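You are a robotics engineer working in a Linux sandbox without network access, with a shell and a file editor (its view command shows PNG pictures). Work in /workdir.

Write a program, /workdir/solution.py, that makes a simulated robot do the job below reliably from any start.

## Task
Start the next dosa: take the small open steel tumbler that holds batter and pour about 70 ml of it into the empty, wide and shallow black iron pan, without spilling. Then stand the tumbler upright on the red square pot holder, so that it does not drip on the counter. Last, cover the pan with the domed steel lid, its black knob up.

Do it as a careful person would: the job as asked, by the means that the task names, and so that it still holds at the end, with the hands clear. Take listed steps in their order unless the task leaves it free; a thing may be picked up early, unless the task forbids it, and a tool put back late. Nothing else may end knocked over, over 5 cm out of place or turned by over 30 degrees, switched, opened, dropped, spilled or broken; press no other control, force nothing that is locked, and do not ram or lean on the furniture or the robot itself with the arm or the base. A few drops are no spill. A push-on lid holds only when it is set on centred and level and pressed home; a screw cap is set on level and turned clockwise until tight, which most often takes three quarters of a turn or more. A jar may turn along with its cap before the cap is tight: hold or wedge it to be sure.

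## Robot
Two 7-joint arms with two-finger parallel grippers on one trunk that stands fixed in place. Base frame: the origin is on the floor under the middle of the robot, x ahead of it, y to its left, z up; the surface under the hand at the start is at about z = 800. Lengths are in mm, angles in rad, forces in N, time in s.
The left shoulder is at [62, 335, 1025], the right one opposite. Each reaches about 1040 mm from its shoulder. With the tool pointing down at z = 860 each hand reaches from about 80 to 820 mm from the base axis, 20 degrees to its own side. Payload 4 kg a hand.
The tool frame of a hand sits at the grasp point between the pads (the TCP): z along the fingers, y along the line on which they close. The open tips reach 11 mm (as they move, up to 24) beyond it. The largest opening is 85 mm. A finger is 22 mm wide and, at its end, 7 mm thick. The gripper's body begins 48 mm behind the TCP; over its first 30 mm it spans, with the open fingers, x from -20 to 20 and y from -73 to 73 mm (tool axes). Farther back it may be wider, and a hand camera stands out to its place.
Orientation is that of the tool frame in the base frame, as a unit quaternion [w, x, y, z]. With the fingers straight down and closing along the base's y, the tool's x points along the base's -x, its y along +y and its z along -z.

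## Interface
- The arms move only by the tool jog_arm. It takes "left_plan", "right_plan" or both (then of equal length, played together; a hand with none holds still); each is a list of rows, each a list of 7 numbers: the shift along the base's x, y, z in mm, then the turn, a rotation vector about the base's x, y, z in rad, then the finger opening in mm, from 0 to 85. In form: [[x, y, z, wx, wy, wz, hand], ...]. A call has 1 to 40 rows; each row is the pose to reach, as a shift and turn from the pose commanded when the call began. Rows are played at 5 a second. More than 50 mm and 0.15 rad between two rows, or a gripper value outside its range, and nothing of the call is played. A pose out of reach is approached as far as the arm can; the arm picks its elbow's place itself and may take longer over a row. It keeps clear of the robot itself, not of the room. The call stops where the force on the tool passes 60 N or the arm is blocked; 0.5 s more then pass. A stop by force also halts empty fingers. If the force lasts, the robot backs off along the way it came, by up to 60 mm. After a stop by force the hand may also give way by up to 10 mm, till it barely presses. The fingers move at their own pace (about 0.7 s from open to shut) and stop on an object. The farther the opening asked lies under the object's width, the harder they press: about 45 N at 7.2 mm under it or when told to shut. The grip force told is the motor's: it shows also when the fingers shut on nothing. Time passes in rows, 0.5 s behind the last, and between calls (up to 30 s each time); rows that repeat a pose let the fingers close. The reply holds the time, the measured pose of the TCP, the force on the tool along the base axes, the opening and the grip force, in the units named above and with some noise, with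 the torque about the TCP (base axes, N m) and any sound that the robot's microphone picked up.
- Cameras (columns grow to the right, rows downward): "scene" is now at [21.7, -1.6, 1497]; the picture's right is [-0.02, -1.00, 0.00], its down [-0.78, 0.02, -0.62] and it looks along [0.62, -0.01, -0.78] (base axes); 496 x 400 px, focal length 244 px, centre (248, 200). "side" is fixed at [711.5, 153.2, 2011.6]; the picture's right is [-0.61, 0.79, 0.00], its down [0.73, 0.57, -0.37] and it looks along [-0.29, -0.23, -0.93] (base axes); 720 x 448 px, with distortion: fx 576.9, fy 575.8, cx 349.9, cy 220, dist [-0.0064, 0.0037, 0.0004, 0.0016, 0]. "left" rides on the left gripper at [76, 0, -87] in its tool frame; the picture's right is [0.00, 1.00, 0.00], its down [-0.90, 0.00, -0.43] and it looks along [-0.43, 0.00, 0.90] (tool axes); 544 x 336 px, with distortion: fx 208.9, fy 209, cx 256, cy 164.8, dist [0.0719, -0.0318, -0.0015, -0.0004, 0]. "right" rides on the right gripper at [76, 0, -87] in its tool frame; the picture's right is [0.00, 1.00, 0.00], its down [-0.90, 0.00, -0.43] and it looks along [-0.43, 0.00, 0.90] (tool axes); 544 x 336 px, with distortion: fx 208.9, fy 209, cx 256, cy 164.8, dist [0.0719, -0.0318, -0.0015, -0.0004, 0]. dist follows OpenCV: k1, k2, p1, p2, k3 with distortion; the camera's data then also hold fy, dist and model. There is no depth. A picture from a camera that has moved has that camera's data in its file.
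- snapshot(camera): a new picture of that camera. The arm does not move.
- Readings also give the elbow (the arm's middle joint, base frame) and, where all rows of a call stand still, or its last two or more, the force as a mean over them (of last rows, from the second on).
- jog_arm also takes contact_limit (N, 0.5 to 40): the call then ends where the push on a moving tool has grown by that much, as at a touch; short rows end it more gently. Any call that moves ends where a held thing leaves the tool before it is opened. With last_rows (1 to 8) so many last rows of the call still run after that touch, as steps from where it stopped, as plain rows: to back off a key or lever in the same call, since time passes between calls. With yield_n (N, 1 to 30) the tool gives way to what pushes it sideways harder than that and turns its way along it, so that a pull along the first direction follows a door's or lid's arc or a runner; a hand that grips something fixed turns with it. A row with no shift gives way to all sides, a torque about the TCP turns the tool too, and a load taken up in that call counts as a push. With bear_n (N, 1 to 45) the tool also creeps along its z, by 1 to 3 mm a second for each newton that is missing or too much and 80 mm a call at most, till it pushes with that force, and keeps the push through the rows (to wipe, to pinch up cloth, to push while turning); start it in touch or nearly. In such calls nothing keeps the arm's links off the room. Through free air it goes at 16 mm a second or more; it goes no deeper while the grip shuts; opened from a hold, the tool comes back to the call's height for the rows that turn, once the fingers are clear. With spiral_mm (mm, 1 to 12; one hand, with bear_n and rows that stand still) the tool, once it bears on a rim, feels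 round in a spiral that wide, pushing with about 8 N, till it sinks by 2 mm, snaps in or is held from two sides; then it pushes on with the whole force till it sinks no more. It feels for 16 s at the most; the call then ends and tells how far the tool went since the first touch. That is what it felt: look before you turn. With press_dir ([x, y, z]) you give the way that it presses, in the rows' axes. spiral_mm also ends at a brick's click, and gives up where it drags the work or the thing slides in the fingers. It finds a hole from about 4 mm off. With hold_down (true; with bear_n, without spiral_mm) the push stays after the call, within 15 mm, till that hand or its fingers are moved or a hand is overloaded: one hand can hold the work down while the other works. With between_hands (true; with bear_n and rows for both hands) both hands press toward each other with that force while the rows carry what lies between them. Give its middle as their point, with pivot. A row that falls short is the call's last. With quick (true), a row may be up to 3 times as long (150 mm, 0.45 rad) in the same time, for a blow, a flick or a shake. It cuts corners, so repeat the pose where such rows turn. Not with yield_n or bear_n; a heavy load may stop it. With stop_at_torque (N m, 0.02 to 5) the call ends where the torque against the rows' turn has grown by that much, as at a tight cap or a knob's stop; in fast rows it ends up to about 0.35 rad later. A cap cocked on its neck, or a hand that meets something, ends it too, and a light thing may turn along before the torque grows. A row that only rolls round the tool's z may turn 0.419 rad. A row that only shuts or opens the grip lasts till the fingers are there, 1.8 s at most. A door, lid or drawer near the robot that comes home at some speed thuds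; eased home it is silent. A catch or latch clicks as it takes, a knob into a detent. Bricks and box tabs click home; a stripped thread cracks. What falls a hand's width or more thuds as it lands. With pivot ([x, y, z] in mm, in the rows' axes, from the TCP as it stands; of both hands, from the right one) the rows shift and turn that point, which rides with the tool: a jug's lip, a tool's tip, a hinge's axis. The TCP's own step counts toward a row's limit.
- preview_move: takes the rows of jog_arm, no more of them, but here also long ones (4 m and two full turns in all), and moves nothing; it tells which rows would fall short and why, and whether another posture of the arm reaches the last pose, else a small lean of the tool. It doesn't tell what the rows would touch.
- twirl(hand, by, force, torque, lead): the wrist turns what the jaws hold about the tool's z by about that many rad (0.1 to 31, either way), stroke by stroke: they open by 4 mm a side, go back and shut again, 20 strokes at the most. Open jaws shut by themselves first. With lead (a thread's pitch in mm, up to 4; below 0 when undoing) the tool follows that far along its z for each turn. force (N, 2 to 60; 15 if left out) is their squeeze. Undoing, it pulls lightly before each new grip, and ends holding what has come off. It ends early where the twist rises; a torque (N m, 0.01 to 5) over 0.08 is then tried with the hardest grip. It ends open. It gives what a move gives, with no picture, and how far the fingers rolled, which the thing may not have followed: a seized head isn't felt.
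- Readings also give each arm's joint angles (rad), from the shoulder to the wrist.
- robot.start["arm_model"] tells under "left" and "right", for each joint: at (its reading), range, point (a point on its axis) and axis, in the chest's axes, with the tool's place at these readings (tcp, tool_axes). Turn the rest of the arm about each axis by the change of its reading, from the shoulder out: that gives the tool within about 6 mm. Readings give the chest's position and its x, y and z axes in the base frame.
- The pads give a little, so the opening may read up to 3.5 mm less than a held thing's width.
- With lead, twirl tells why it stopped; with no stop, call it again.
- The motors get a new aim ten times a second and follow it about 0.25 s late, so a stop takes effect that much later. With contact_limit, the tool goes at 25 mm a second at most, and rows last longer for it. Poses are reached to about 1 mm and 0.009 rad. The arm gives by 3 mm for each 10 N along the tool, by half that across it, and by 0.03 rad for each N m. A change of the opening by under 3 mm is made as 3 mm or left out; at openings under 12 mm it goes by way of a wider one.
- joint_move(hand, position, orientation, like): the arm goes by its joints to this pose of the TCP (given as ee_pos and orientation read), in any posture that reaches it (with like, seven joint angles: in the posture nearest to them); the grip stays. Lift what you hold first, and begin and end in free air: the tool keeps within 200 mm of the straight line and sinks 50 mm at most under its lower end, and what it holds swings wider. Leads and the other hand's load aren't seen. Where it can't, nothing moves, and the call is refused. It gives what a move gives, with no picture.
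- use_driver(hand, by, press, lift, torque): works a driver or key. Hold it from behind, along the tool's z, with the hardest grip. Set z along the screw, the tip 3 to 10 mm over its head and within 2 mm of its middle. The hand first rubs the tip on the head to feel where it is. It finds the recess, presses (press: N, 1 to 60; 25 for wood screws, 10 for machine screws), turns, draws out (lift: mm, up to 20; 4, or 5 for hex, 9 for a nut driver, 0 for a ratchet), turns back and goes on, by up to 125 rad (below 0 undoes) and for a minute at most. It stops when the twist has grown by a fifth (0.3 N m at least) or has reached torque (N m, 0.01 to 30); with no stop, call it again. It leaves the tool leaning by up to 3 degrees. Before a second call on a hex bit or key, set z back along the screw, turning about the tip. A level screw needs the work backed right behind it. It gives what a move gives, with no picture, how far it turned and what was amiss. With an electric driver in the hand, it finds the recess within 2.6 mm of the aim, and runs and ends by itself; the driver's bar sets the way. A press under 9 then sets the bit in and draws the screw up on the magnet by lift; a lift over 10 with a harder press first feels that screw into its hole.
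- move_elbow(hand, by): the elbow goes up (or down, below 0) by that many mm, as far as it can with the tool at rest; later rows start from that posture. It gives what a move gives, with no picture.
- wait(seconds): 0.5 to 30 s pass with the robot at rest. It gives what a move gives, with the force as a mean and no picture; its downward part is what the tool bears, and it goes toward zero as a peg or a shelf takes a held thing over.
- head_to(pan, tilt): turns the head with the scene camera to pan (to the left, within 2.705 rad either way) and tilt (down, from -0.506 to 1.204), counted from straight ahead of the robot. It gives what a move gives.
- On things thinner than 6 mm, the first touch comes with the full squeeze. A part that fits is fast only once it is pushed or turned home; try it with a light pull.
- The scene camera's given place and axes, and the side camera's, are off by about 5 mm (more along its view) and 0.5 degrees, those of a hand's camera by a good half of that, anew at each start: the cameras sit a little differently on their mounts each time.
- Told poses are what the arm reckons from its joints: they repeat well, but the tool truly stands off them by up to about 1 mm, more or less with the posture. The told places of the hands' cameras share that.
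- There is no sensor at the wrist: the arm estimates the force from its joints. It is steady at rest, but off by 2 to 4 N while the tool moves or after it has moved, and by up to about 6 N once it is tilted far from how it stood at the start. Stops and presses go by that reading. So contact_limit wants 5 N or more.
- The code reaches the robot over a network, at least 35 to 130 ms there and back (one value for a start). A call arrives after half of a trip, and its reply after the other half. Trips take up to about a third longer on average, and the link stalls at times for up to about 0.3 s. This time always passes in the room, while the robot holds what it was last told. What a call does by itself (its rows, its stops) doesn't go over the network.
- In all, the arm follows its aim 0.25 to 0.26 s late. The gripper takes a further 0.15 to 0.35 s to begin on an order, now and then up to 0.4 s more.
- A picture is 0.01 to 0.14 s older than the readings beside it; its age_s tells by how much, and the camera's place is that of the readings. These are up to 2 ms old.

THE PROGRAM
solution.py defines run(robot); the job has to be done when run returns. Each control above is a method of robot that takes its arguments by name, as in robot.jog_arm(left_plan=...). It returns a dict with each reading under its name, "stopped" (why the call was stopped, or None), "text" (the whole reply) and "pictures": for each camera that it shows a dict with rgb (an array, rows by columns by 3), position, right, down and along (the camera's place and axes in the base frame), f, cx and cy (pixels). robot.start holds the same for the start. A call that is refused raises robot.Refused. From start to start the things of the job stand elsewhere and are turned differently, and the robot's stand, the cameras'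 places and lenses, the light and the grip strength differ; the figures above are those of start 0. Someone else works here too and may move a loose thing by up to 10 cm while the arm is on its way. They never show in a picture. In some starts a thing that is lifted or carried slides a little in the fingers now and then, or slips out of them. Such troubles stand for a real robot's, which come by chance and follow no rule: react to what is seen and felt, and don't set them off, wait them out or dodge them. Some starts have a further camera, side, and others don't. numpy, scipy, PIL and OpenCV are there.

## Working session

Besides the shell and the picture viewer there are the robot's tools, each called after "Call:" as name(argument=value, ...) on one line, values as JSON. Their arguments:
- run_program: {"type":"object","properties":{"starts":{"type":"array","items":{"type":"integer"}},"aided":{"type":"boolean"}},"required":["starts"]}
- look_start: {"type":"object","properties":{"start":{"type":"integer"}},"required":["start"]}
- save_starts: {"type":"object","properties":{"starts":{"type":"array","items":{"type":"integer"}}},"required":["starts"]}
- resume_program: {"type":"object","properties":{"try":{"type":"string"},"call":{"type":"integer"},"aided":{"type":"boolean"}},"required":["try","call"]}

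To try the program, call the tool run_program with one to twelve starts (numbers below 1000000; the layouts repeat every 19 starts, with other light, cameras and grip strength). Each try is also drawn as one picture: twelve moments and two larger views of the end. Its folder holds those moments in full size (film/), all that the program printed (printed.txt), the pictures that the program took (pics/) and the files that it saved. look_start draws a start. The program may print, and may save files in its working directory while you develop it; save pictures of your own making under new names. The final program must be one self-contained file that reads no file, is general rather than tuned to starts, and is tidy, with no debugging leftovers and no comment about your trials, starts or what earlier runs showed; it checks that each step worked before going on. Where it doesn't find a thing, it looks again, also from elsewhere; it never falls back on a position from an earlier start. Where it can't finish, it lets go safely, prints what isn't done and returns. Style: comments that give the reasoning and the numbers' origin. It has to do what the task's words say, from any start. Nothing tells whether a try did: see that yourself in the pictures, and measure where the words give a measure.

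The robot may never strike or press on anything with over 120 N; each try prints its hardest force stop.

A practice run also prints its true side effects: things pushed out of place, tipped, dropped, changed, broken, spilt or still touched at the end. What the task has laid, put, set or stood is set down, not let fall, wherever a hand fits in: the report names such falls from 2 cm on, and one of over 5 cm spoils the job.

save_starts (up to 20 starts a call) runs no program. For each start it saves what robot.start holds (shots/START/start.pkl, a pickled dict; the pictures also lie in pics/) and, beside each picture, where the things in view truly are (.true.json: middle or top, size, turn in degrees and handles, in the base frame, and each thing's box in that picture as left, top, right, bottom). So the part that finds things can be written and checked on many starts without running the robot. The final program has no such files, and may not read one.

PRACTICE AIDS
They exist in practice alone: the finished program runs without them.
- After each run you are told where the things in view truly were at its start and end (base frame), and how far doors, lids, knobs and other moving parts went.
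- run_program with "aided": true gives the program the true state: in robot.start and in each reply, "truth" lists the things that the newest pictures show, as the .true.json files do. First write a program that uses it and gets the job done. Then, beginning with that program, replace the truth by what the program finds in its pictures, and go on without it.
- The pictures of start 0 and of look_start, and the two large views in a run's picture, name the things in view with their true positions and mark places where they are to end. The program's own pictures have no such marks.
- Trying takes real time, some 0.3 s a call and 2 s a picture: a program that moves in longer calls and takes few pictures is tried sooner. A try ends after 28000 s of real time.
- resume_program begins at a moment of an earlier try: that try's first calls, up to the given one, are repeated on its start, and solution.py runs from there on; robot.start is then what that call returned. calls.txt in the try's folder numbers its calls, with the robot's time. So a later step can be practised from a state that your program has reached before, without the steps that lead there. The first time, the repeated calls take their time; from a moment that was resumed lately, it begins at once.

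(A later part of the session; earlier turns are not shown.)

View /workdir/viz/f133.png

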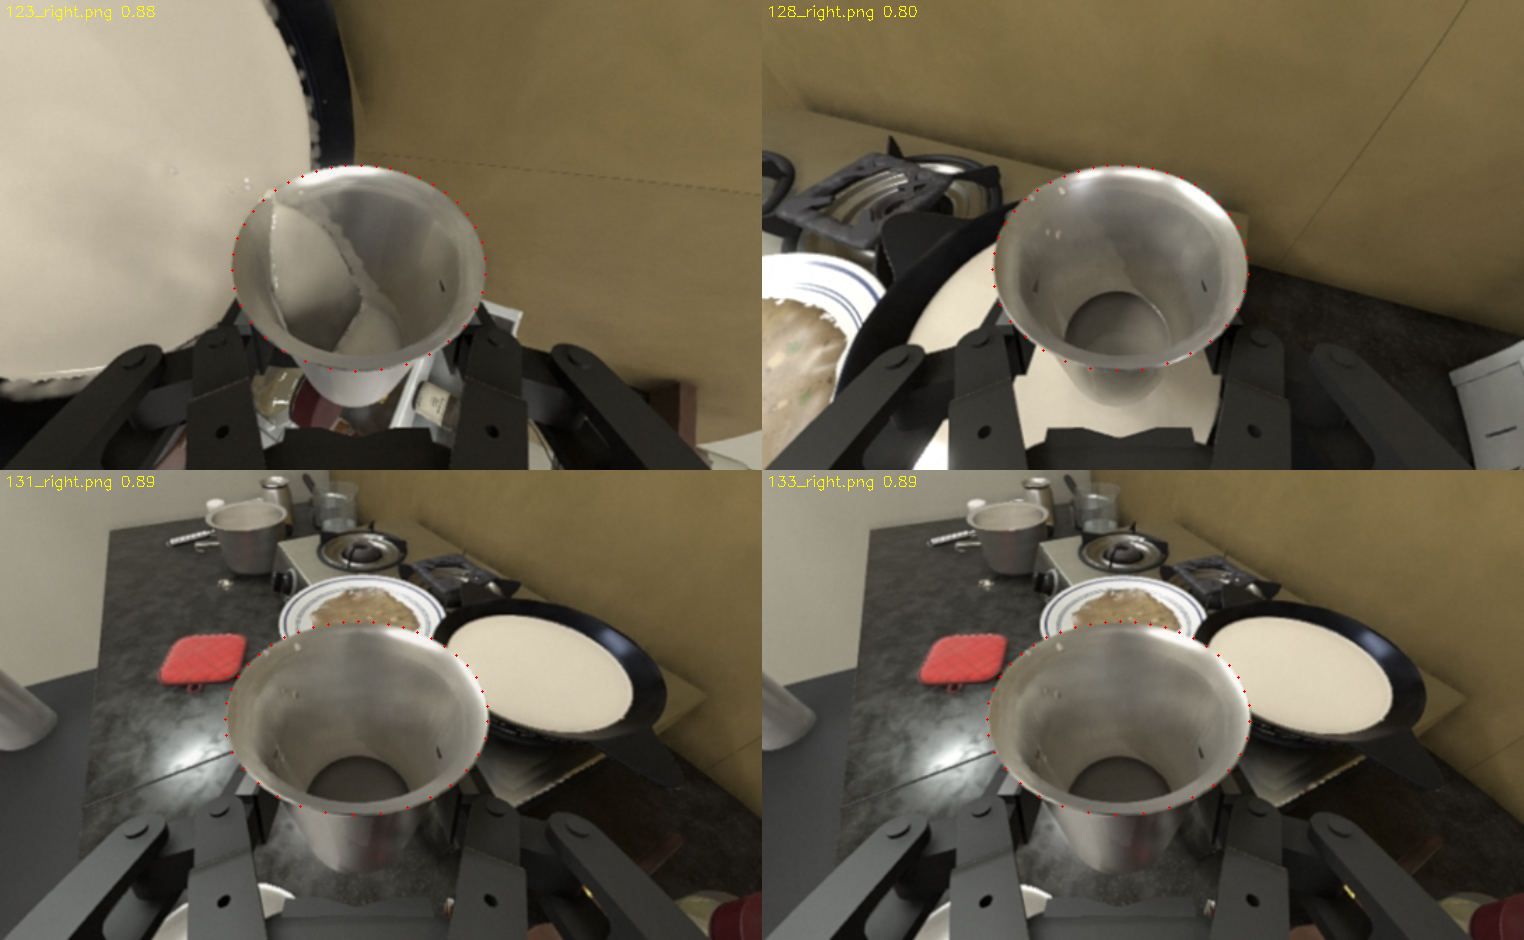

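```bash
cd /workdir && cat build.sh && wc -l src/* solution.py && cat src/a_head.py src/b_vision.py
```

```text
#!/bin/bash
cd /workdir
cat src/[a-e]_*.py > solution.py
case $1 in
 truth) cat src/z_dev.py >> solution.py; echo "USE_TRUTH = True" >> solution.py;;
 dev) cat src/z_dev.py >> solution.py; echo "USE_TRUTH = False" >> solution.py;;
esac
python3 -c "import runpy; runpy.run_path('solution.py')" && wc -l solution.py
    76 src/a_head.py
   275 src/b_vision.py
    81 src/c_batter.py
   215 src/d_motion.py
   400 src/e_job.py
    89 src/z_dev.py
  1047 solution.py
  2183 total
"""Start the next dosa: pour 70 ml of batter, stand the tumbler on the pot holder, cover the pan.

The right hand takes the tumbler and the left hand the lid. Each works across the body, because
a hand that is tilted far enough to reach the pan has no room close to its own shoulder.
Tumbler, lid and pan are found as circles of known size, and the amount poured is read from
the fall of the batter's level, which the hand camera sees inside the held tumbler.
Lengths are in mm, angles in rad and volumes in ml, all in the base frame.
"""
from dataclasses import dataclass, replace
from itertools import chain
from typing import Callable

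import cv2
import numpy as np
from scipy.ndimage import gaussian_filter1d, map_coordinates, maximum_filter
from scipy.optimize import least_squares
from scipy.spatial.transform import Rotation

UP = np.array([0.0, 0.0, 1.0])
rad = np.radians

# The things' sizes, measured on pictures from several sides.
COUNTER_Z = 800.0
TUMBLER_HEIGHT = 95.5
TUMBLER_RIM = 37.6          # outer radius of the flared lip
HOLDER_SIDE = 140.0
HOLDER_TOP = COUNTER_Z + 11.0     # a little pressed in by the tumbler
LID_RIM = 116.0
LID_RIM_HEIGHT = 2.0
KNOB_RADIUS = 16.0
KNOB_HEIGHT = 59.0          # from the lid's rim to the widest part of its knob
PAN_RIM = 124.5
PAN_RIM_Z = 965.0           # on the burner
DOSA_RADIUS = 103.3         # poured batter covers the pan's flat floor
DOSA_Z = 950.0
LID_SEAT_Z = 961.0          # the lid's rim sits a little inside the pan's

# Where to search, as (x from, x to, y from, y to): the counter in reach, and the stove behind it.
WORKTOP = (120.0, 640.0, -560.0, 660.0)
STOVE = (620.0, 980.0, -340.0, 560.0)


class Failed(Exception):
    """A step can't be finished."""


def turn(rotvec):
    return Rotation.from_rotvec(rotvec).as_matrix()


def turn_between(a, b):
    """The rotation vector that takes orientation a to orientation b."""
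    return Rotation.from_matrix(b @ a.T).as_rotvec()


def unit(v):
    return v / np.linalg.norm(v, axis=-1, keepdims=True)


def compass(angle):
    return np.array([np.cos(angle), np.sin(angle), 0.0])


def flat(v):
    return v * np.array([1.0, 1.0, 0.0])


def circle(centre, radius, axis=UP, count=120):
    a = np.linspace(0, 2 * np.pi, count, endpoint=False)[:, None]
    u = unit(np.cross([0.0, 1.0, 0.0], axis))
    return centre + radius * (np.cos(a) * u + np.sin(a) * np.cross(unit(axis), u))


def around(point, reach):
    return (point[0] - reach, point[0] + reach, point[1] - reach, point[1] + reach)


# ---------------------------------------------------------------------------------- seeing

BLACK = 12.0        # added to brightness before dividing by it, so that grain in the blacks is no edge


class Picture:
    """A picture with its camera model."""

    def __init__(self, data):
        self.rgb = np.asarray(data["rgb"], np.float32)
        self.position = np.array(data["position"], float)
        self.axes = np.array([data["right"], data["down"], data["along"]], float)
        self.matrix = np.array([[data["f"], 0, data["cx"]], [0, data.get("fy", data["f"]), data["cy"]], [0, 0, 1.0]])
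        self.dist = np.array(data.get("dist", np.zeros(5)), float)

    def project(self, points):
        c = (points - self.position) @ self.axes.T
        depth = np.maximum(c[..., 2], 1.0)
        x, y = c[..., 0] / depth, c[..., 1] / depth
        r2 = np.minimum(x * x + y * y, 3.0)     # the lens polynomial folds back outside the picture
        k1, k2, p1, p2, k3 = self.dist
        gain = 1 + r2 * (k1 + r2 * (k2 + r2 * k3))
        xd = x * gain + 2 * p1 * x * y + p2 * (r2 + 2 * x * x)
        yd = y * gain + 2 * p2 * x * y + p1 * (r2 + 2 * y * y)
        return np.stack([xd, yd], -1) * self.matrix[[0, 1], [0, 1]] + self.matrix[:2, 2]

    def shows(self, pixels, margin=2):
        height, width = self.rgb.shape[:2]
        return np.all((pixels >= margin) & (pixels <= np.array([width, height]) - 1 - margin), -1)

    def slide_to(self, points, z):
        """Moves points along their lines of sight to the height z."""
        ray = points - self.position
        return self.position + ray * ((z - self.position[2]) / ray[..., 2:])

    def sample(self, pixels):
        where = [pixels[..., 1], pixels[..., 0]]
        return np.stack([map_coordinates(self.rgb[..., c], where, order=1, mode="nearest") for c in range(3)], -1)

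    def colours(self, points):
        """The colours at those of the points that are in view."""
        pixels = self.project(points)
        return self.sample(pixels[self.shows(pixels)])

    def brightness(self, points):
        colours = self.colours(points)
        return np.median(colours.mean(-1)) if len(colours) else np.nan

    def sharpness(self, blur, cap):
        """A function that tells how strong an edge shows at points; the cap keeps glints from outweighing all else."""
        grey = cv2.GaussianBlur(np.log(self.rgb.mean(-1) + BLACK), (0, 0), blur)
        slope = np.minimum(np.hypot(*np.gradient(grey)), cap)
        return lambda points: map_coordinates(slope, np.moveaxis(self.project(points), -1, 0)[::-1], order=1)

    def from_above(self, box, z, step):
        """Redraws the plane at height z as seen from above: the image, its points and which are in view."""
        x, y = np.meshgrid(np.arange(box[0], box[1], step), np.arange(box[2], box[3], step), indexing="ij")
        points = np.stack([x, y, np.full_like(x, z)], -1)
        pixels = self.project(points)
        top = cv2.remap(self.rgb, pixels.astype(np.float32), None, cv2.INTER_LINEAR, borderMode=cv2.BORDER_REPLICATE)
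        return top, points, self.shows(pixels)

    def across(self, outline, reach):
        """Colours across a closed outline, inside first: (colours, offsets in px, pixels, outward normals)."""
        pixels = self.project(outline)
        tangent = unit(np.roll(pixels, -1, 0) - np.roll(pixels, 1, 0))
        normal = tangent[:, ::-1] * [1, -1]
        normal *= np.sign(np.sum(normal * (pixels - pixels.mean(0))))
        offsets = np.arange(-reach, reach + 0.01, 0.25)
        strip = self.sample(pixels[:, None] + normal[:, None] * offsets[:, None])
        return gaussian_filter1d(strip, 0.8, axis=0, mode="wrap"), offsets, pixels, normal


def ring_candidates(picture, box, z, radius, count=6):
    """The likeliest centres of a level ring in the box, each with the share of it that shows as an edge."""
    step = max(1.5, radius / 45)
    pad = radius + 4 * step
    top, points, seen = picture.from_above(np.add(box, [-pad, pad, -pad, pad]), z, step)
    middle = np.array([np.mean(box[:2]), np.mean(box[2:]), z])
    pixel = np.linalg.norm(middle - picture.position) / picture.matrix[0, 0] / step
    # On a log scale an edge is as strong in dim light as in bright.
    top = cv2.GaussianBlur(np.log(top + BLACK), (0, 0), max(1.0, 0.5 * pixel))
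    gx, gy = np.gradient(top, axis=(0, 1))
    # Doubling an edge's angle makes light-on-dark and dark-on-light alike. The strength is capped,
    # so that a whole faint ring beats a part of a bright one.
    edge = np.sum((gx + 1j * gy) ** 2, -1) * max(pixel, 1.0) ** 2
    edge = seen * edge / (np.abs(edge) + 0.004)
    size = int(radius / step) + 3
    kx, ky = np.mgrid[-size:size + 1, -size:size + 1]
    band = np.exp(-0.5 * (np.hypot(kx, ky) - radius / step) ** 2)
    kernel = band / band.sum() * np.exp(2j * np.arctan2(ky, kx))
    score = sum(cv2.filter2D(part(edge).astype(np.float32), -1, part(kernel).astype(np.float32))
                for part in (np.real, np.imag))
    inside = (np.abs(points[..., 0] - middle[0]) <= (box[1] - box[0]) / 2) \
        & (np.abs(points[..., 1] - middle[1]) <= (box[3] - box[2]) / 2)
    peak = inside & (score == maximum_filter(score, int(radius / step / 2))) & (score > 0.05)
    order = np.argsort(-score[peak])[:count]
    return list(zip(points[peak][order], score[peak][order]))


def edge_points(picture, outline, reach):
    """The strongest edge across each point of an outline: (pixels, normals, strength relative to the brightness)."""
    strip, offsets, pixels, normal = picture.across(outline, reach + 1)
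    slope = 4 * np.sqrt(np.mean(gaussian_filter1d(strip, 2, axis=1, order=1) ** 2, -1))
    best = 4 + np.argmax((slope * np.exp(-0.5 * (offsets / reach) ** 2))[:, 4:-4], 1)
    before, peak, after = (slope[np.arange(len(best)), best + k] for k in (-1, 0, 1))
    fine = np.clip(0.5 * (before - after) / np.minimum(before - 2 * peak + after, -1e-6), -1, 1)
    strength = peak / (strip.mean((1, 2)) + BLACK) * picture.shows(pixels, reach)
    return pixels + normal * (offsets[best] + 0.25 * fine)[:, None], normal, strength


def fit_ring(picture, centre, radius, axis=UP, lean_doubt=1e-4, with_knob=False):
    """Refines a ring of known size: its centre, its axis and the share of it that fits an edge.

    The edges decide. Where they leave it open, the height is held to 3 mm and the axis to lean_doubt.
    The lid's knob may join in; its rounded edge is less sure than a rim, so it gets few points.
    """
    sideways = circle(0, 1, axis, 4)[:2] * lean_doubt

    def outlines(p):
        middle, lean = centre + p[:3], unit(axis + p[3:] @ sideways)
        knob = [circle(middle + KNOB_HEIGHT * lean, KNOB_RADIUS, lean, 16)] if with_knob else []
        return [circle(middle, radius, lean)] + knob

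    def misses(p):
        return np.sum((picture.project(np.vstack(outlines(p))) - edges) * normal, 1)

    p = np.zeros(5)
    for reach in (4.0, 2.5, 1.5):
        edges, normal, strength = map(np.concatenate, zip(*(edge_points(picture, line, reach) for line in outlines(p))))
        weight = np.clip(strength / 0.04, 0, 1)
        p = least_squares(lambda p: np.append(weight * misses(p), [0.1, 0.3, 0.3] * p[2:]), p,
                          loss="cauchy", f_scale=0.35).x
    return centre + p[:3], unit(axis + p[3:] @ sideways), np.mean((np.abs(misses(p)) < 0.7) & (strength > 0.02))


def find_ring(picture, box, z, radius, least, looks_right):
    """The centre of the best ring in the box that fits by the least share and looks right, or None."""
    # A camera may sit 5 mm off its told place. From close by that changes a ring's size too much for one search.
    heights = (z, z - 5, z + 5) if picture.position[2] - z < 6 * radius else (z,)
    fits = [fit_ring(picture, centre, radius) for height in heights
            for centre, score in ring_candidates(picture, box, height, radius) if score > 0.6 * least]
    # A ring of another size fits too, but at a wrong distance. A true one is off by less than 4.5 % of that.
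    fits = [(share, centre) for centre, _, share in fits if share > least
            and abs(centre[2] - z) < max(12, 0.045 * np.linalg.norm(centre - picture.position)) and looks_right(centre)]
    return max(fits, key=lambda fit: fit[0])[1] if fits else None


def find_tumbler(picture, box, stand, least=0.6):
    """The centre of the tumbler's rim: a ring with bare, light steel inside."""
    def looks_right(centre):
        inside = picture.colours(circle(centre, 0.8 * TUMBLER_RIM))
        red, _, blue = np.median(inside, 0)
        return np.percentile(inside.mean(-1), 25) > 40 and 0.7 < red / max(blue, 1) < 1.9
    return find_ring(picture, box, stand + TUMBLER_HEIGHT, TUMBLER_RIM, least, looks_right)


def find_lid(picture, box, stand, least=0.4):
    """The centre of the lid's rim: a ring that is bright from its skirt up, with a dark knob over its middle."""
    def looks_right(centre):
        knob = picture.brightness(circle(centre + KNOB_HEIGHT * UP, 0.4 * KNOB_RADIUS))
        return all(knob < 0.6 * picture.brightness(circle(centre + height * UP, share * LID_RIM))
                   for share, height in ((0.965, 0), (0.6, 25)))
    return find_ring(picture, box, stand + LID_RIM_HEIGHT, LID_RIM, least, looks_right)


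def likeliest_knobs(picture, places, axis=UP):
    """The places, sorted by how much of an edge the outline of the lid's knob would follow there."""
    scores = picture.sharpness(1.0, 0.2)(places[:, None] + circle(0, KNOB_RADIUS, axis, 60)).mean(1)
    return places[np.argsort(-scores)]


def find_lid_by_knob(picture, box, stand):
    """Where the lid's rim would be if it hung level under its knob: a dark spot with bright steel all round.

    However askew the lid lies on the pan, its knob stays within 3 mm of the same height.
    """
    _, places, _ = picture.from_above(box, stand + LID_RIM_HEIGHT + KNOB_HEIGHT, 1.5)
    knob = likeliest_knobs(picture, places.reshape(-1, 3))[0]
    steel = picture.colours(circle(knob, 1.5 * KNOB_RADIUS)).mean(-1)
    if len(steel) and picture.brightness(circle(knob, 0.5 * KNOB_RADIUS)) < 0.6 * np.percentile(steel, 15):
        return knob - KNOB_HEIGHT * UP
    return None


def pan_shades(picture, rim):
    """How bright the wall and the floor are of a pan that has its rim's centre at rim."""
    floor = rim + (DOSA_Z - PAN_RIM_Z) * UP
    return picture.brightness(circle(rim - 5 * UP, PAN_RIM - 7)), picture.brightness(circle(floor, 0.6 * DOSA_RADIUS))


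def find_pan(picture, box):
    """The centre of the pan's rim.

    Its wall has at most 0.4 of the picture's brightness and 0.8 of its own floor's. The plate and the
    burners make rings too, but have no such dark wall.
    """
    def looks_right(rim):
        wall, floor = pan_shades(picture, rim)
        return wall < 0.46 * picture.rgb.mean() and wall < 0.87 * floor
    return find_ring(picture, box, PAN_RIM_Z, PAN_RIM, 0.45, looks_right)


def find_filled_pan(picture, box):
    """The same, and more exactly, by the disc of batter in it.

    The batter is 8 times as bright as the wall round it; the white plate is only 2.5 times as bright as the stove.
    """
    def looks_right(dosa):
        wall, floor = pan_shades(picture, dosa + rise)
        return floor > 4 * wall

    rise = (PAN_RIM_Z - DOSA_Z) * UP
    dosa = find_ring(picture, box, DOSA_Z, DOSA_RADIUS, 0.65, looks_right)
    return None if dosa is None else dosa + rise


def find_holder(picture, box):
    """The middle of the pot holder's top: a red patch of its size, even if something stands before or on it."""
    step = 3.0
    top, points, seen = picture.from_above(np.add(box, [-110, 110, -110, 110]), HOLDER_TOP - 3, step)
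    red = seen & (top[..., 0] > 60) & (top[..., 0] > 1.8 * top[..., 1]) & (top[..., 0] > 1.8 * top[..., 2])
    # An opening of 27 mm takes out the holder's loop and the red tongs.
    red = cv2.morphologyEx(red.astype(np.uint8), cv2.MORPH_OPEN, cv2.getStructuringElement(cv2.MORPH_ELLIPSE, (9, 9)))
    count, labels = cv2.connectedComponents(red)
    found = []
    for label in range(1, count):
        patch = points[labels == label][:, :2].astype(np.float32)
        middle, sides, _ = cv2.minAreaRect(patch)
        if len(patch) * step ** 2 > 0.5 * HOLDER_SIDE ** 2 and np.all(np.abs(np.subtract(sides, HOLDER_SIDE)) < 22):
            found.append((len(patch), np.array([*middle, HOLDER_TOP])))
    return max(found, key=lambda patch: patch[0])[1] if found else None


def refit_held(picture, radius, last, guesses, with_knob=False):
    """The best fit from the guesses, each as (rim, axis), unless the last known pose fits nearly as well."""
    stayed, *slid = (fit_ring(picture, rim, radius, axis, 0.03, with_knob) for rim, axis in [last, *guesses])
    best = max(slid, key=lambda fit: fit[2])
    return best if best[2] > stayed[2] + 0.07 else stayed


def find_held_tumbler(picture, rim, axis, grasp_point, pads):
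    """Refits the held tumbler that was last at rim and axis, as (rim, axis, share that fits).

    Between two pads it can only pivot about their line and slide in their plane; being tapered, up as well as down.
    """
    up, ahead = np.mgrid[-30:36:1.5, -12:12:1.5].reshape(2, -1, 1)
    slides = up * axis + ahead * unit(np.cross(pads, axis))
    sharpness = picture.sharpness(1.0, 0.06)
    guesses = []
    for angle in rad(np.arange(-24, 25, 3)):
        swing = turn(pads * angle)
        rims = grasp_point + swing @ (rim - grasp_point) + slides
        scores = sharpness(rims[:, None] + circle(0, TUMBLER_RIM, swing @ axis, 60)).mean(1)
        guesses.append((scores.max(), rims[scores.argmax()], swing @ axis))
    guesses.sort(key=lambda guess: -guess[0])
    rim, lean, share = refit_held(picture, TUMBLER_RIM, (rim, axis), [guess[1:] for guess in guesses[:3]])
    return rim, unit(lean - pads * (pads @ (lean - axis))), share


def find_held_lid(picture, rim, axis, _, pads):
    """The same for the lid. Its knob slides only a little, but may roll any way, so the knob is found first."""
    forward = unit(np.cross(pads, axis))
    up, ahead = np.mgrid[-16:4:1.0, -4:5:1.0].reshape(2, -1, 1)
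    knobs = rim + KNOB_HEIGHT * axis + up * np.cross(forward, pads) + ahead * forward
    pivot, roll = rad(np.mgrid[-24:25:1.5, -24:25:1.5]).reshape(2, -1, 1)
    swings = turn(pivot * pads + roll * forward)
    rims = circle(-KNOB_HEIGHT * axis, LID_RIM, axis, 60) @ swings.transpose(0, 2, 1)
    sharpness = picture.sharpness(1.0, 0.06)
    guesses = []
    for knob in likeliest_knobs(picture, knobs, axis)[:3]:
        lean = swings[sharpness(knob + rims).mean(1).argmax()] @ axis
        guesses.append((knob - KNOB_HEIGHT * lean, lean))
    return refit_held(picture, LID_RIM, (rim, axis), guesses, with_knob=True)
```

```bash
cd /workdir && cat src/d_motion.py
```

```text
# ---------------------------------------------------------------------------------- moving

ROW_TIME = 0.2
MOST_ROWS = 40
OPEN, SHUT = 85.0, 0.0
SHOULDER = np.array([62.0, 335.0, 0.0])     # the left one, from the chest
TOOL_LENGTH = 309.0         # from the wrist to the grasp point, by the arm model
WRIST_ROOM = 315.0          # the elbow folds no further than 243 from shoulder to wrist; this leaves a margin
CARRY_Z = 1005.0            # a load's underside clears the pan, the tallest thing on the way, by 40 mm
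CLEAR_Z = 1110.0            # an empty hand clears everything, the lid on the pan included
LOWEST_WRIST = 975.0        # the wrist, some 65 mm in radius, passes 45 mm over the knob of the lid on the counter
TOUCH = 6.0                 # N; over the 4 N by which the force reading wanders


class Blocked(Failed):
    """An arm didn't get to where it was sent."""


def tilted(heading, pitch):
    """The tool's orientation with the fingers along heading, pitch below level, and the camera on top."""
    along = compass(heading) * np.cos(pitch) - UP * np.sin(pitch)
    top = compass(heading) * np.sin(pitch) + UP * np.cos(pitch)
    return np.column_stack([top, np.cross(along, top), along])


def eased(rows):
    """Fractions of a way for so many rows, starting and ending gently. The peak speed is pi / 2 of the mean."""
    return (1 - np.cos(np.pi * np.arange(1, rows + 1) / rows)) / 2


class Hand:
    """One arm, moved to poses in the base frame."""

    def __init__(self, robot, name):
        self.robot, self.name = robot, name
        self.side = 1 if name == "left" else -1
        self.shoulder = np.array(robot.start["chest position"]) + SHOULDER * [1, self.side, 1]
        self.opening = OPEN
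        self.load = None        # the Thing in the fingers
        self.rim = None         # the centre of its rim and its axis, in the tool frame
        self.axis = None
        self.place = "start"    # or "park" or "work"
        self.note(robot.start)

    def note(self, reply):
        w, x, y, z = reply[self.name + "_orientation"]
        self.orientation = Rotation.from_quat([x, y, z, w]).as_matrix()
        self.position = np.array(reply[self.name + "_ee_pos"], float)
        self.gap, self.time, self.stopped = reply[self.name + "_finger_gap"], reply["time_s"], reply.get("stopped")
        if self.load and self.gap < self.load.width - 15:
            name, self.load = self.load.name, None
            raise Failed(f"the {name} slipped out of the fingers")

    def check_at(self, position, orientation):
        if self.stopped or np.linalg.norm(position - self.position) > 8 \
                or np.linalg.norm(turn_between(self.orientation, orientation)) > 0.05:
            raise Blocked(f"the {self.name} arm was stopped on its way")

    def look(self):
        return Picture(self.robot.snapshot(camera=self.name)["pictures"][self.name])

    def wait(self, seconds):
        self.note(self.robot.wait(seconds=seconds))

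    def play(self, poses, **options):
        """Plays up to 40 poses as rows."""
        rows = [[*map(float, position - self.position), *map(float, turn_between(self.orientation, orientation)),
                 self.opening] for position, orientation in poses]
        self.note(self.robot.jog_arm(**{self.name + "_plan": rows}, **options))

    def follow(self, poses):
        self.play(poses)
        self.check_at(*poses[-1])

    def move(self, position, orientation=None, speed=180.0, spin=0.4):
        """Goes in a straight line, at no more than speed (mm/s) and spin (rad/s)."""
        start, facing = self.position, self.orientation
        shift = position - start
        twist = np.zeros(3) if orientation is None else turn_between(facing, orientation)
        rows = np.pi / 2 * max(np.linalg.norm(shift) / speed, np.linalg.norm(twist) / spin) / ROW_TIME
        calls = int(rows // MOST_ROWS) + 1
        way = eased(max(2, int(np.ceil(rows / calls))))
        for call in range(calls):
            self.follow([(start + shift * f, turn(twist * f) @ facing) for f in (call + way) / calls])

    def grip(self, opening):
        """Opens or shuts the fingers in place; a row that does only this lasts until they are there."""
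        self.opening = opening
        self.play([(self.position, self.orientation)] * 2)

    def lower(self, depth):
        """Sinks by up to depth until the load touches down, and tells whether it did.

        Short rows keep the overrun behind the touch to a few newtons.
        """
        goal = self.position[2] - depth
        steps = np.linspace(0, depth, int(np.clip(depth / 1.5, 2, MOST_ROWS)) + 1)[1:]
        self.play([(self.position - step * UP, self.orientation) for step in steps], contact_limit=TOUCH)
        if self.stopped:
            return True
        # The arm gives so much that a touch may show only as a lag behind its aim. Rows count from
        # that aim, so the lag is taken back, or the hand would sink by it on letting go.
        lag = self.position[2] - goal
        self.play([(self.position + lag * UP, self.orientation)] * 2)
        return lag > 2.5

    def release(self):
        """Lets the load go and backs out the way the hand came in. The fingers spread fully only once clear."""
        way, self.load = self.load.way_in, None
        self.grip(min(OPEN, self.gap + 20))
        grasp_point, heading = self.position, self.heading()
        for short, above in way[-2::-1]:
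            self.move(grasp_point - short * compass(heading) + above * UP, speed=80)
            self.opening = OPEN

    def swing(self, position, orientation):
        """Takes the empty hand to a pose by its joints, with the elbow up and the wrist's rolls in mid range.

        From that posture the arm can carry and pour without running into a joint's end.
        """
        wrist = position - TOOL_LENGTH * orientation[:, 2] - self.shoulder
        bearing = np.arctan2(wrist[1], wrist[0])
        like = [float(-self.side * bearing), 0.4, 0.0, 2.0, 0.5, -0.7, 0.0]
        x, y, z, w = Rotation.from_matrix(orientation).as_quat().tolist()
        reply = self.robot.joint_move(hand=self.name, position=position.tolist(), orientation=[w, x, y, z], like=like)
        self.note(reply)
        self.check_at(position, orientation)

    def go_to(self, place):
        """Parks the empty hand out to its own side, clear of the other arm and the head's view, or brings it to work.

        Between the two it passes ahead of its shoulder, high over everything on the counter.
        """
        if place == self.place:
            return
        self.rise()
        if "work" in (place, self.place):
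            bearing = -self.side * rad(12)
            self.swing(self.shoulder + 450 * compass(bearing) + 190 * UP, tilted(3 * bearing, rad(35)))
        if place == "park":
            bearing = self.side * rad(45)
            self.swing(self.shoulder + 400 * compass(bearing) + 290 * UP, tilted(bearing, rad(50)))
        self.place = place

    def rise(self):
        """Straight up to where nothing is in the way: an empty hand open, a load upright."""
        if self.load:
            rim = self.load_rim()
            self.carry(flat(rim) + max(rim[2], CARRY_Z + self.load.rim_height) * UP, self.heading(), speed=100)
            return
        if self.opening != OPEN:
            self.grip(OPEN)
        if self.position[2] < CLEAR_Z - 10:
            self.move(flat(self.position) + CLEAR_Z * UP)

    def heading_for(self, target, pitch, back=0.0):
        """Points the fingers away from the shoulder, turned inward as far as the wrist needs for room,
        at the target and up to back short of it."""
        reach = flat(target - self.shoulder)
        lengths = TOOL_LENGTH * np.cos(pitch) + np.linspace(0, back, 5)
        for inward in rad(np.arange(0, 120, 2)):
            heading = np.arctan2(reach[1], reach[0]) - self.side * inward
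            if np.linalg.norm(reach - lengths[:, None] * compass(heading), axis=1).min() > WRIST_ROOM:
                break
        return heading

    def pose_for(self, rim, heading, tip=np.eye(3)):
        """The tool's pose that puts the load's rim at rim, the load upright and then turned by tip.

        If the load has slid so that this would bring the wrist too low, it is left to lean a little instead.
        """
        nominal = tilted(heading, self.load.pitch)
        orientation = tip @ turn(np.cross(nominal @ self.axis, UP)) @ nominal
        wrist = rim - orientation @ (self.rim + [0, 0, TOOL_LENGTH])
        lean = max(0.0, LOWEST_WRIST - wrist[2]) / TOOL_LENGTH
        orientation = turn(np.cross(UP, compass(heading)) * lean) @ orientation
        return rim - orientation @ self.rim, orientation

    def carry(self, rim, heading, speed=150.0):
        self.move(*self.pose_for(rim, heading), speed=speed)

    def look_at(self, spot):
        """A picture of spot from above and short of it, so that it shows beyond the fingers and their load."""
        self.go_to("work")
        if self.load:
            stand = flat(spot) - 305 * compass(self.heading_for(spot, self.load.pitch))
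            self.carry(stand + (CARRY_Z + self.load.rim_height + 30) * UP, self.heading_for(stand, self.load.pitch))
        else:
            heading = self.heading_for(spot, rad(40), back=150)
            self.swing(flat(spot) - 150 * compass(heading) + 1150 * UP, tilted(heading, rad(40)))
        return self.look()

    def check_load(self):
        """Measures how the load sits in the fingers now, as it may have slid. Gives the picture."""
        picture = self.look()
        rim, axis, share = self.load.find_held(picture, self.load_rim(), self.load_axis(),
                                               self.position, self.orientation[:, 1])
        if share < self.load.in_view:
            raise Failed(f"the {self.load.name} doesn't sit right in the fingers")
        self.rim = self.orientation.T @ (rim - self.position)
        if np.linalg.norm(axis - self.load_axis()) > rad(1.5):      # less is the fit's own scatter
            self.axis = self.orientation.T @ axis
        return picture

    def load_rim(self):
        return self.position + self.orientation @ self.rim

    def load_axis(self):
        return self.orientation @ self.axis

    def heading(self):
        along = np.cross(UP, self.orientation[:, 1])
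        return np.arctan2(along[1], along[0])
```

```bash
cd /workdir && cat src/e_job.py
```

```text
# ---------------------------------------------------------------------------------- the job

AMOUNT = 70.0
FIRST_POUR = 60.0           # a degree of tilt is 4 ml, so this can't overshoot; the rest is topped up
CLOSE_ENOUGH = 3.0          # about what the level can be read to
LOW_LEVEL = 11.0            # 20 ml, about the least that is left after pouring
LIP_BEARING = rad(60)       # from the fingers' heading to the point of the lip that pours: clear of the left finger
HEAD_VIEWS = ((0, 0.9), (0.4, 0.8), (-0.4, 0.8), (0, 0.6))
TRIES = 8


@dataclass
class Thing:
    """What a hand needs to know to take a round thing from the side."""
    name: str
    find: Callable
    find_held: Callable
    rim_height: float
    grip: tuple             # the grasp point, as (short of the axis, above the rim)
    pitch: float
    width: float            # the fingers' opening on it
    in_view: float          # the least share of its rim that shows while it is held
    way_in: list            # where to stop and look on the way to it, as (short of it, above it)

    def grasp_point(self, rim, heading, stand_off):
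        short, above = np.add(self.grip, stand_off)
        return rim - short * compass(heading) + above * UP


# Gripped 26 under the rim with the fingers 25 degrees down, the rim clears the palm by 7 mm, the hand camera
# sees the batter, and the wrist passes over the lid. The last stretch runs along the fingers, under the lip.
TUMBLER = Thing("tumbler", find_tumbler, find_held_tumbler, TUMBLER_HEIGHT, grip=(4, -26), pitch=rad(25), width=65,
                in_view=0.6, way_in=[(120, 130), (60, 58), (60, 28), (0, 0)])
# The pan is out of reach for a hand that points down. At 30 degrees the finger tips end 3 mm over the dome,
# and the knob can slide 17 mm down the pads before it comes off them.
LID = Thing("lid", find_lid, find_held_lid, LID_RIM_HEIGHT, grip=(12, KNOB_HEIGHT - 3), pitch=rad(30), width=33,
            in_view=0.35, way_in=[(110, 140), (48, 48), (0, 0)])
# A lid that lies askew lifts its dome toward the finger tips, so it is taken 5 mm higher.
ASKEW_LID = replace(LID, find=find_lid_by_knob, grip=(10, KNOB_HEIGHT + 2))


class Spout:
    """Tips the held tumbler about its lip, over the middle of the pan."""

    def __init__(self, hand, pan):
        self.hand, self.pan = hand, flat(pan)
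        self.heading = hand.heading_for(pan, TUMBLER.pitch)
        self.outward = compass(self.heading + LIP_BEARING)
        self.tilt = 0.0

    def approach(self):
        position, orientation = self.pose(0.0)
        self.hand.move(position + 25 * UP, orientation, speed=150)
        self.hand.move(position, orientation, speed=80)

    def pose(self, tilt):
        """The lip stays as low as it can, so that nothing splashes, while the foot keeps 14 mm over the pan's rim."""
        tip = turn(np.cross(UP, self.outward) * tilt)
        foot = (tip @ (-10 * self.outward - TUMBLER_HEIGHT * UP))[2]
        lip = self.pan - 8 * self.outward + (PAN_RIM_Z + 14 + max(-foot, 30)) * UP
        return self.hand.pose_for(lip - tip @ self.outward * TUMBLER_RIM, self.heading, tip)

    def tip(self, tilt, rate):
        start, self.tilt = self.tilt, tilt
        rows = min(MOST_ROWS, int(np.pi / 2 * abs(tilt - start) / rate / ROW_TIME) + 2)
        self.hand.follow([self.pose(start + (tilt - start) * f) for f in eased(rows)])

    def steady(self):
        """Makes up for any slide in the fingers, which would change the tilt. Gives the picture taken for it."""
        picture = self.hand.check_load()
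        seen = picture, self.hand.load_rim(), self.hand.load_axis()
        self.hand.move(*self.pose(self.tilt))
        return seen

    def pour(self, brink, tilt):
        """Goes briskly to just short of the brink, slowly on to tilt, and holds that until the batter stops running."""
        try:
            self.tip(brink - rad(6), rad(25))
            self.steady()
            self.tip(tilt - rad(2), rad(4))
            self.tilt = tilt
            until = self.hand.time + 7
            while self.hand.time < until:
                self.steady()
        finally:
            if self.hand.load:
                self.tip(0.0, rad(25))


class Job:
    def __init__(self, robot):
        self.robot = robot
        self.left, self.right = Hand(robot, "left"), Hand(robot, "right")
        self.at_first = None        # the batter in the tumbler before any was poured
        self.expected = None        # and what should be in it now
        self.taken_from = None      # the load's rim and the hand's heading where it was taken
        self.sight_error = 0.0      # how much too high the hand camera saw the load while it still stood there
        self.pan = None
        self.lid_carried = False    # from then on the lid may be on the pan

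    # ------------------------------------------------------------------ finding

    def head_view(self):
        return Picture(self.robot.snapshot(camera="scene")["pictures"]["scene"])

    def head_views(self):
        for pan, tilt in HEAD_VIEWS:
            self.robot.head_to(pan=pan, tilt=tilt)
            yield self.head_view()

    @staticmethod
    def hand_views(hand, box):
        for y in np.linspace(box[2], box[3], 5)[1:4]:
            yield hand.look_at(np.array([np.mean(box[:2]), y, COUNTER_Z]))

    @staticmethod
    def search(name, find, *views):
        """Looks from one place after another until find gives an answer."""
        for picture in chain(*views):
            found = find(picture)
            if found is not None:
                return found
        raise Failed(f"the {name} is nowhere to be seen")

    def search_worktop(self, hand, name, find):
        return self.search(name, find, self.head_views(), self.hand_views(hand, WORKTOP))

    def locate_pan(self, hand, find):
        """The head sees the black pan poorly, so only what the hand camera confirms from straight before it counts."""
        def confirm(guess):
            return None if guess is None else find(hand.look_at(guess), around(guess, 130))

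        seen = confirm(self.pan)
        if seen is None:
            seen = self.search("pan", lambda picture: confirm(find(picture, STOVE)),
                               self.hand_views(hand, STOVE), self.head_views())
        self.pan = seen
        return seen

    def locate(self, hand, thing):
        """Clears the head's view and finds the rim of a thing on the worktop.

        In so wide a field a stove knob or a glint may fit three quarters of a ring, so more is asked for.
        """
        self.left.go_to("park")
        self.right.go_to("park")
        return self.search_worktop(hand, thing.name, lambda picture: thing.find(picture, WORKTOP, COUNTER_Z, 0.77))

    # ------------------------------------------------------------------ taking and setting down

    def close_in(self, hand, thing, rim, stand):
        """Goes to the grasp point and looks at each stop, beginning anew whenever the thing has been moved."""
        hand.go_to("work")
        stop = 0
        for _ in range(TRIES * len(thing.way_in)):
            rim = flat(rim) + (stand + thing.rim_height) * UP
            if stop == 0:
                hand.rise()
                heading = hand.heading_for(rim, thing.pitch, back=thing.way_in[0][0])
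                hand.swing(thing.grasp_point(rim, heading, thing.way_in[0]), tilted(heading, thing.pitch))
            else:
                hand.move(thing.grasp_point(rim, heading, thing.way_in[stop]), tilted(heading, thing.pitch), speed=60)
            seen = thing.find(hand.look(), around(rim, 130), stand)
            if seen is None:
                raise Failed(f"the {thing.name} is out of the hand's sight")
            # The head's aim is good to 25 mm. Closer in, the open fingers have 5 mm to spare.
            stop = stop + 1 if np.linalg.norm(flat(seen - rim)) < (5 if stop else 25) else 0
            rim = flat(seen) + rim[2] * UP
            if stop == len(thing.way_in):
                return rim, heading
        raise Failed(f"the {thing.name} doesn't stay in its place")

    def grasp(self, hand, thing, rim, stand):
        """Shuts the fingers on a thing, and gives a picture of it between them."""
        self.taken_from = rim, _ = self.close_in(hand, thing, rim, stand)
        hand.grip(SHUT)
        if abs(hand.gap - thing.width) > 6:
            raise Failed(f"the fingers missed the {thing.name}")
        picture = hand.look()
        seen = thing.find(picture, around(rim, 30), stand)
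        if seen is None:        # the shut fingers hide a part of it
            seen = rim
        hand.load = thing
        hand.rim, hand.axis = hand.orientation.T @ (seen - hand.position), hand.orientation.T @ UP
        self.sight_error = seen[2] - rim[2]
        return picture

    def set_down(self, hand, rim, heading):
        """From a little above, lowers the load until it rests with its rim at rim, and lets it go."""
        rim = rim + self.sight_error * UP
        hand.check_load()
        height = 25.0
        # A stop above the place comes from a slide on the way down or a quirk of the force reading. A true one recurs.
        for allowance in (5, 5, 9, 13):
            hand.carry(rim + (height + 5) * UP, heading, speed=60)
            touched = hand.lower(height + 5 + 8)
            hand.check_load()
            height = hand.load_rim()[2] - rim[2]
            if touched and height < allowance:
                return hand.release()
            if height < -5:
                raise Failed(f"nothing bears the {hand.load.name} where it should stand")
        raise Failed(f"something is in the way under the {hand.load.name}")

    def carry_back(self, hand):
        """Brings the load to 45 mm over the place where it was taken."""
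        rim, heading = self.taken_from
        hand.rise()
        for height in (hand.load_rim()[2], rim[2] + 45):
            hand.carry(flat(rim) + height * UP, heading)

    def put_back(self, hand):
        self.carry_back(hand)
        self.set_down(hand, *self.taken_from)

    # ------------------------------------------------------------------ the steps

    def take_tumbler(self):
        hand = self.right
        if not hand.load:
            rim, stand = self.locate(hand, TUMBLER), COUNTER_Z
            # The head can't see heights to the holder's thickness, but it can see whether the tumbler is within it.
            holder = find_holder(self.head_view(), around(rim, 100))
            if holder is not None and np.linalg.norm(flat(rim - holder)) < HOLDER_SIDE / 2:
                stand = HOLDER_TOP
            picture = self.grasp(hand, TUMBLER, rim, stand)
            if self.at_first is None:
                self.expected = volume_at(level_on_far_wall(picture, hand.load_rim(), UP))
            hand.rise()
        hand.check_load()

    def batter_left(self, spout):
        """The middle one of three estimates, any one of which may be misled."""
        self.right.wait(3)          # for the batter to settle
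        picture, rim, axis = spout.steady()
        self.check_tumbler_grip(picture, rim, axis)
        readings = [volume_at(read(picture, rim, axis)) for read in (level_on_far_wall, level_by_outline)]
        return np.median([self.expected, *readings])

    def check_tumbler_grip(self, picture, rim, axis):
        """Sets the tumbler down for a new grip if it has slid so far that a low level couldn't be read.

        A fresh grip shows 0.6 of the batter's edge; with only a third, a reading may be 10 ml out. A rim more
        than 52 mm over the grasp point is seen too flat. Before pouring, room is left for a further slide.
        """
        least_share, most_height = (0.43, 42) if self.at_first is None else (0.37, 52)
        _, in_view = batter_edge(picture, rim, axis, LOW_LEVEL)
        if in_view.mean() > least_share and self.right.rim @ self.right.axis < most_height:
            return
        if self.at_first is None:
            self.put_back(self.right)
        else:                       # once poured from, it would drip on the counter
            self.persist(self.stand_tumbler)
        raise Failed("the tumbler had slid in the fingers and needs a new grip")

    def pour(self):
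        self.take_tumbler()
        spout = Spout(self.right, self.locate_pan(self.right, find_pan))
        spout.approach()
        left = self.batter_left(spout)
        self.at_first = self.at_first or left
        extra = 0.0                 # how much more tilt this batter takes than the model says
        for _ in range(TRIES):
            poured = self.at_first - left
            if poured > AMOUNT - CLOSE_ENOUGH:
                self.check_batter_in_pan()
                print(f"Poured about {poured:.0f} ml.")
                return
            self.expected = max(0.0, self.at_first - (FIRST_POUR if poured < FIRST_POUR - 10 else AMOUNT))
            spout.pour(tilt_that_leaves(left), tilt_that_leaves(self.expected) + extra)
            left = self.batter_left(spout)
            extra += np.clip(tilt_that_leaves(self.expected) - tilt_that_leaves(left), -rad(2), rad(2))
        raise Failed(f"only {self.at_first - left:.0f} ml came out")

    def check_batter_in_pan(self):
        """The level tells only that batter has left the tumbler, not where it went."""
        self.search("poured batter", lambda picture: find_filled_pan(picture, around(self.pan, 130)),
                    [self.right.look_at(self.pan)], self.hand_views(self.right, STOVE), self.head_views())

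    def stand_tumbler(self):
        hand = self.right
        self.take_tumbler()
        holder = self.search_worktop(hand, "pot holder", lambda picture: find_holder(picture, WORKTOP))
        heading = hand.heading_for(holder, TUMBLER.pitch, back=TUMBLER.way_in[0][0])
        for foot in (CARRY_Z, HOLDER_TOP + 45):
            hand.carry(flat(holder) + (foot + TUMBLER_HEIGHT) * UP, heading)
            seen = find_holder(self.head_view(), WORKTOP)
            if seen is not None and np.linalg.norm(seen - holder) > 20:
                raise Failed("the pot holder has been moved")
        self.set_down(hand, holder + TUMBLER_HEIGHT * UP, heading)
        if not self.tumbler_stands(hand.look(), holder):
            raise Failed("the tumbler doesn't stand well on the pot holder")

    @staticmethod
    def tumbler_stands(picture, holder):
        """Within 40 mm of the holder's middle, the whole foot is on it. Only an upright tumbler is found at all."""
        rim = find_tumbler(picture, around(holder, 60), HOLDER_TOP)
        seen = find_holder(picture, around(holder, 100))
        return rim is not None and np.linalg.norm(flat(rim - (holder if seen is None else seen))) < 40

    def take_lid(self):
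        """If the knob uses up a third of the pads already in being lifted, a new grip is safer than the long way."""
        hand = self.left
        self.grasp(hand, LID, self.locate(hand, LID), COUNTER_Z)
        gripped = hand.rim
        hand.rise()
        hand.check_load()
        if np.linalg.norm(hand.rim - gripped) > 6:
            print("Gripping the lid anew, since it slid in the fingers.")
            self.put_back(hand)
            self.grasp(hand, LID, self.taken_from[0], COUNTER_Z)

    def lid_sits(self, picture):
        """Off centre, the lid dips into the pan by 0.7 degrees a mm, so a level lid is a centred one.

        One that dips far has a part of its rim sunk in the batter, and fits badly.
        """
        lid = find_lid(picture, around(self.pan, 30), LID_SEAT_Z)
        if lid is None:
            return False
        _, axis, share = fit_ring(picture, lid, LID_RIM, lean_doubt=0.03, with_knob=True)
        return share > 0.72 and axis @ UP > np.cos(rad(5))

    def cover_pan(self):
        hand = self.left
        if self.lid_carried and not hand.load:
            picture = hand.look_at(self.pan)
            if self.lid_sits(picture):
                return
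            askew = ASKEW_LID.find(picture, around(self.pan, 100), LID_SEAT_Z)
            if askew is not None:
                self.grasp(hand, ASKEW_LID, askew, LID_SEAT_Z)
        if not hand.load:
            self.take_lid()
        self.lid_carried = True
        hand.rise()
        hand.check_load()
        pan = flat(self.locate_pan(hand, find_filled_pan))
        hand.check_load()
        heading = hand.heading_for(pan, LID.pitch)
        hand.carry(pan + (CARRY_Z + LID_RIM_HEIGHT) * UP, heading)
        self.set_down(hand, pan + (LID_SEAT_Z + LID_RIM_HEIGHT) * UP, heading)
        if not self.lid_sits(hand.look()):
            raise Failed("the lid doesn't sit well on the pan")

    def tumbler_still_stands(self):
        self.left.go_to("park")
        self.right.go_to("park")
        holders = ((picture, find_holder(picture, WORKTOP)) for picture in self.head_views())
        return any(holder is not None and self.tumbler_stands(picture, holder) for picture, holder in holders)

    def clear_hands(self):
        """Parks both arms. The tumbler was left alone for a while, so it is looked at once more."""
        if self.right.load or not self.tumbler_still_stands():
            self.stand_tumbler()
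            self.right.go_to("park")

    # ------------------------------------------------------------------ mishaps

    def persist(self, step):
        """Each step begins from whatever is in the hands and to be seen, so it can simply be done again."""
        blocks = 0
        for tries_left in reversed(range(TRIES)):
            try:
                self.left.rise()
                self.right.rise()
                return step()
            except (Failed, self.robot.Refused) as why:
                blocks += isinstance(why, Blocked)
                if not tries_left or blocks > 1:        # what stops an arm twice won't give way
                    raise
                print(f"Trying again, since {why}.")

    def let_go(self):
        """Puts what is still held back where it was taken, by touch alone, and gets the hands clear."""
        for hand in (self.left, self.right):
            try:
                if hand.load:
                    self.carry_back(hand)
                    hand.lower(60)
                    hand.release()
                hand.go_to("park")
            except (Failed, self.robot.Refused) as why:
                print(f"The {hand.name} hand stays where it is, since {why}.")


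def run(robot):
    job = Job(robot)
    steps = [(job.pour, "pouring 70 ml into the pan"), (job.stand_tumbler, "standing the tumbler on the pot holder"),
             (job.cover_pan, "covering the pan"), (job.clear_hands, "the last check")]
    for done, (step, _) in enumerate(steps):
        try:
            job.persist(step)
        except (Failed, robot.Refused) as why:
            print(f"Stopped, since {why}. Not done: {'; '.join(name for _, name in steps[done:])}.")
            job.let_go()
            return
    print("Done: the batter is poured, the tumbler stands on the pot holder and the pan is covered.")
```

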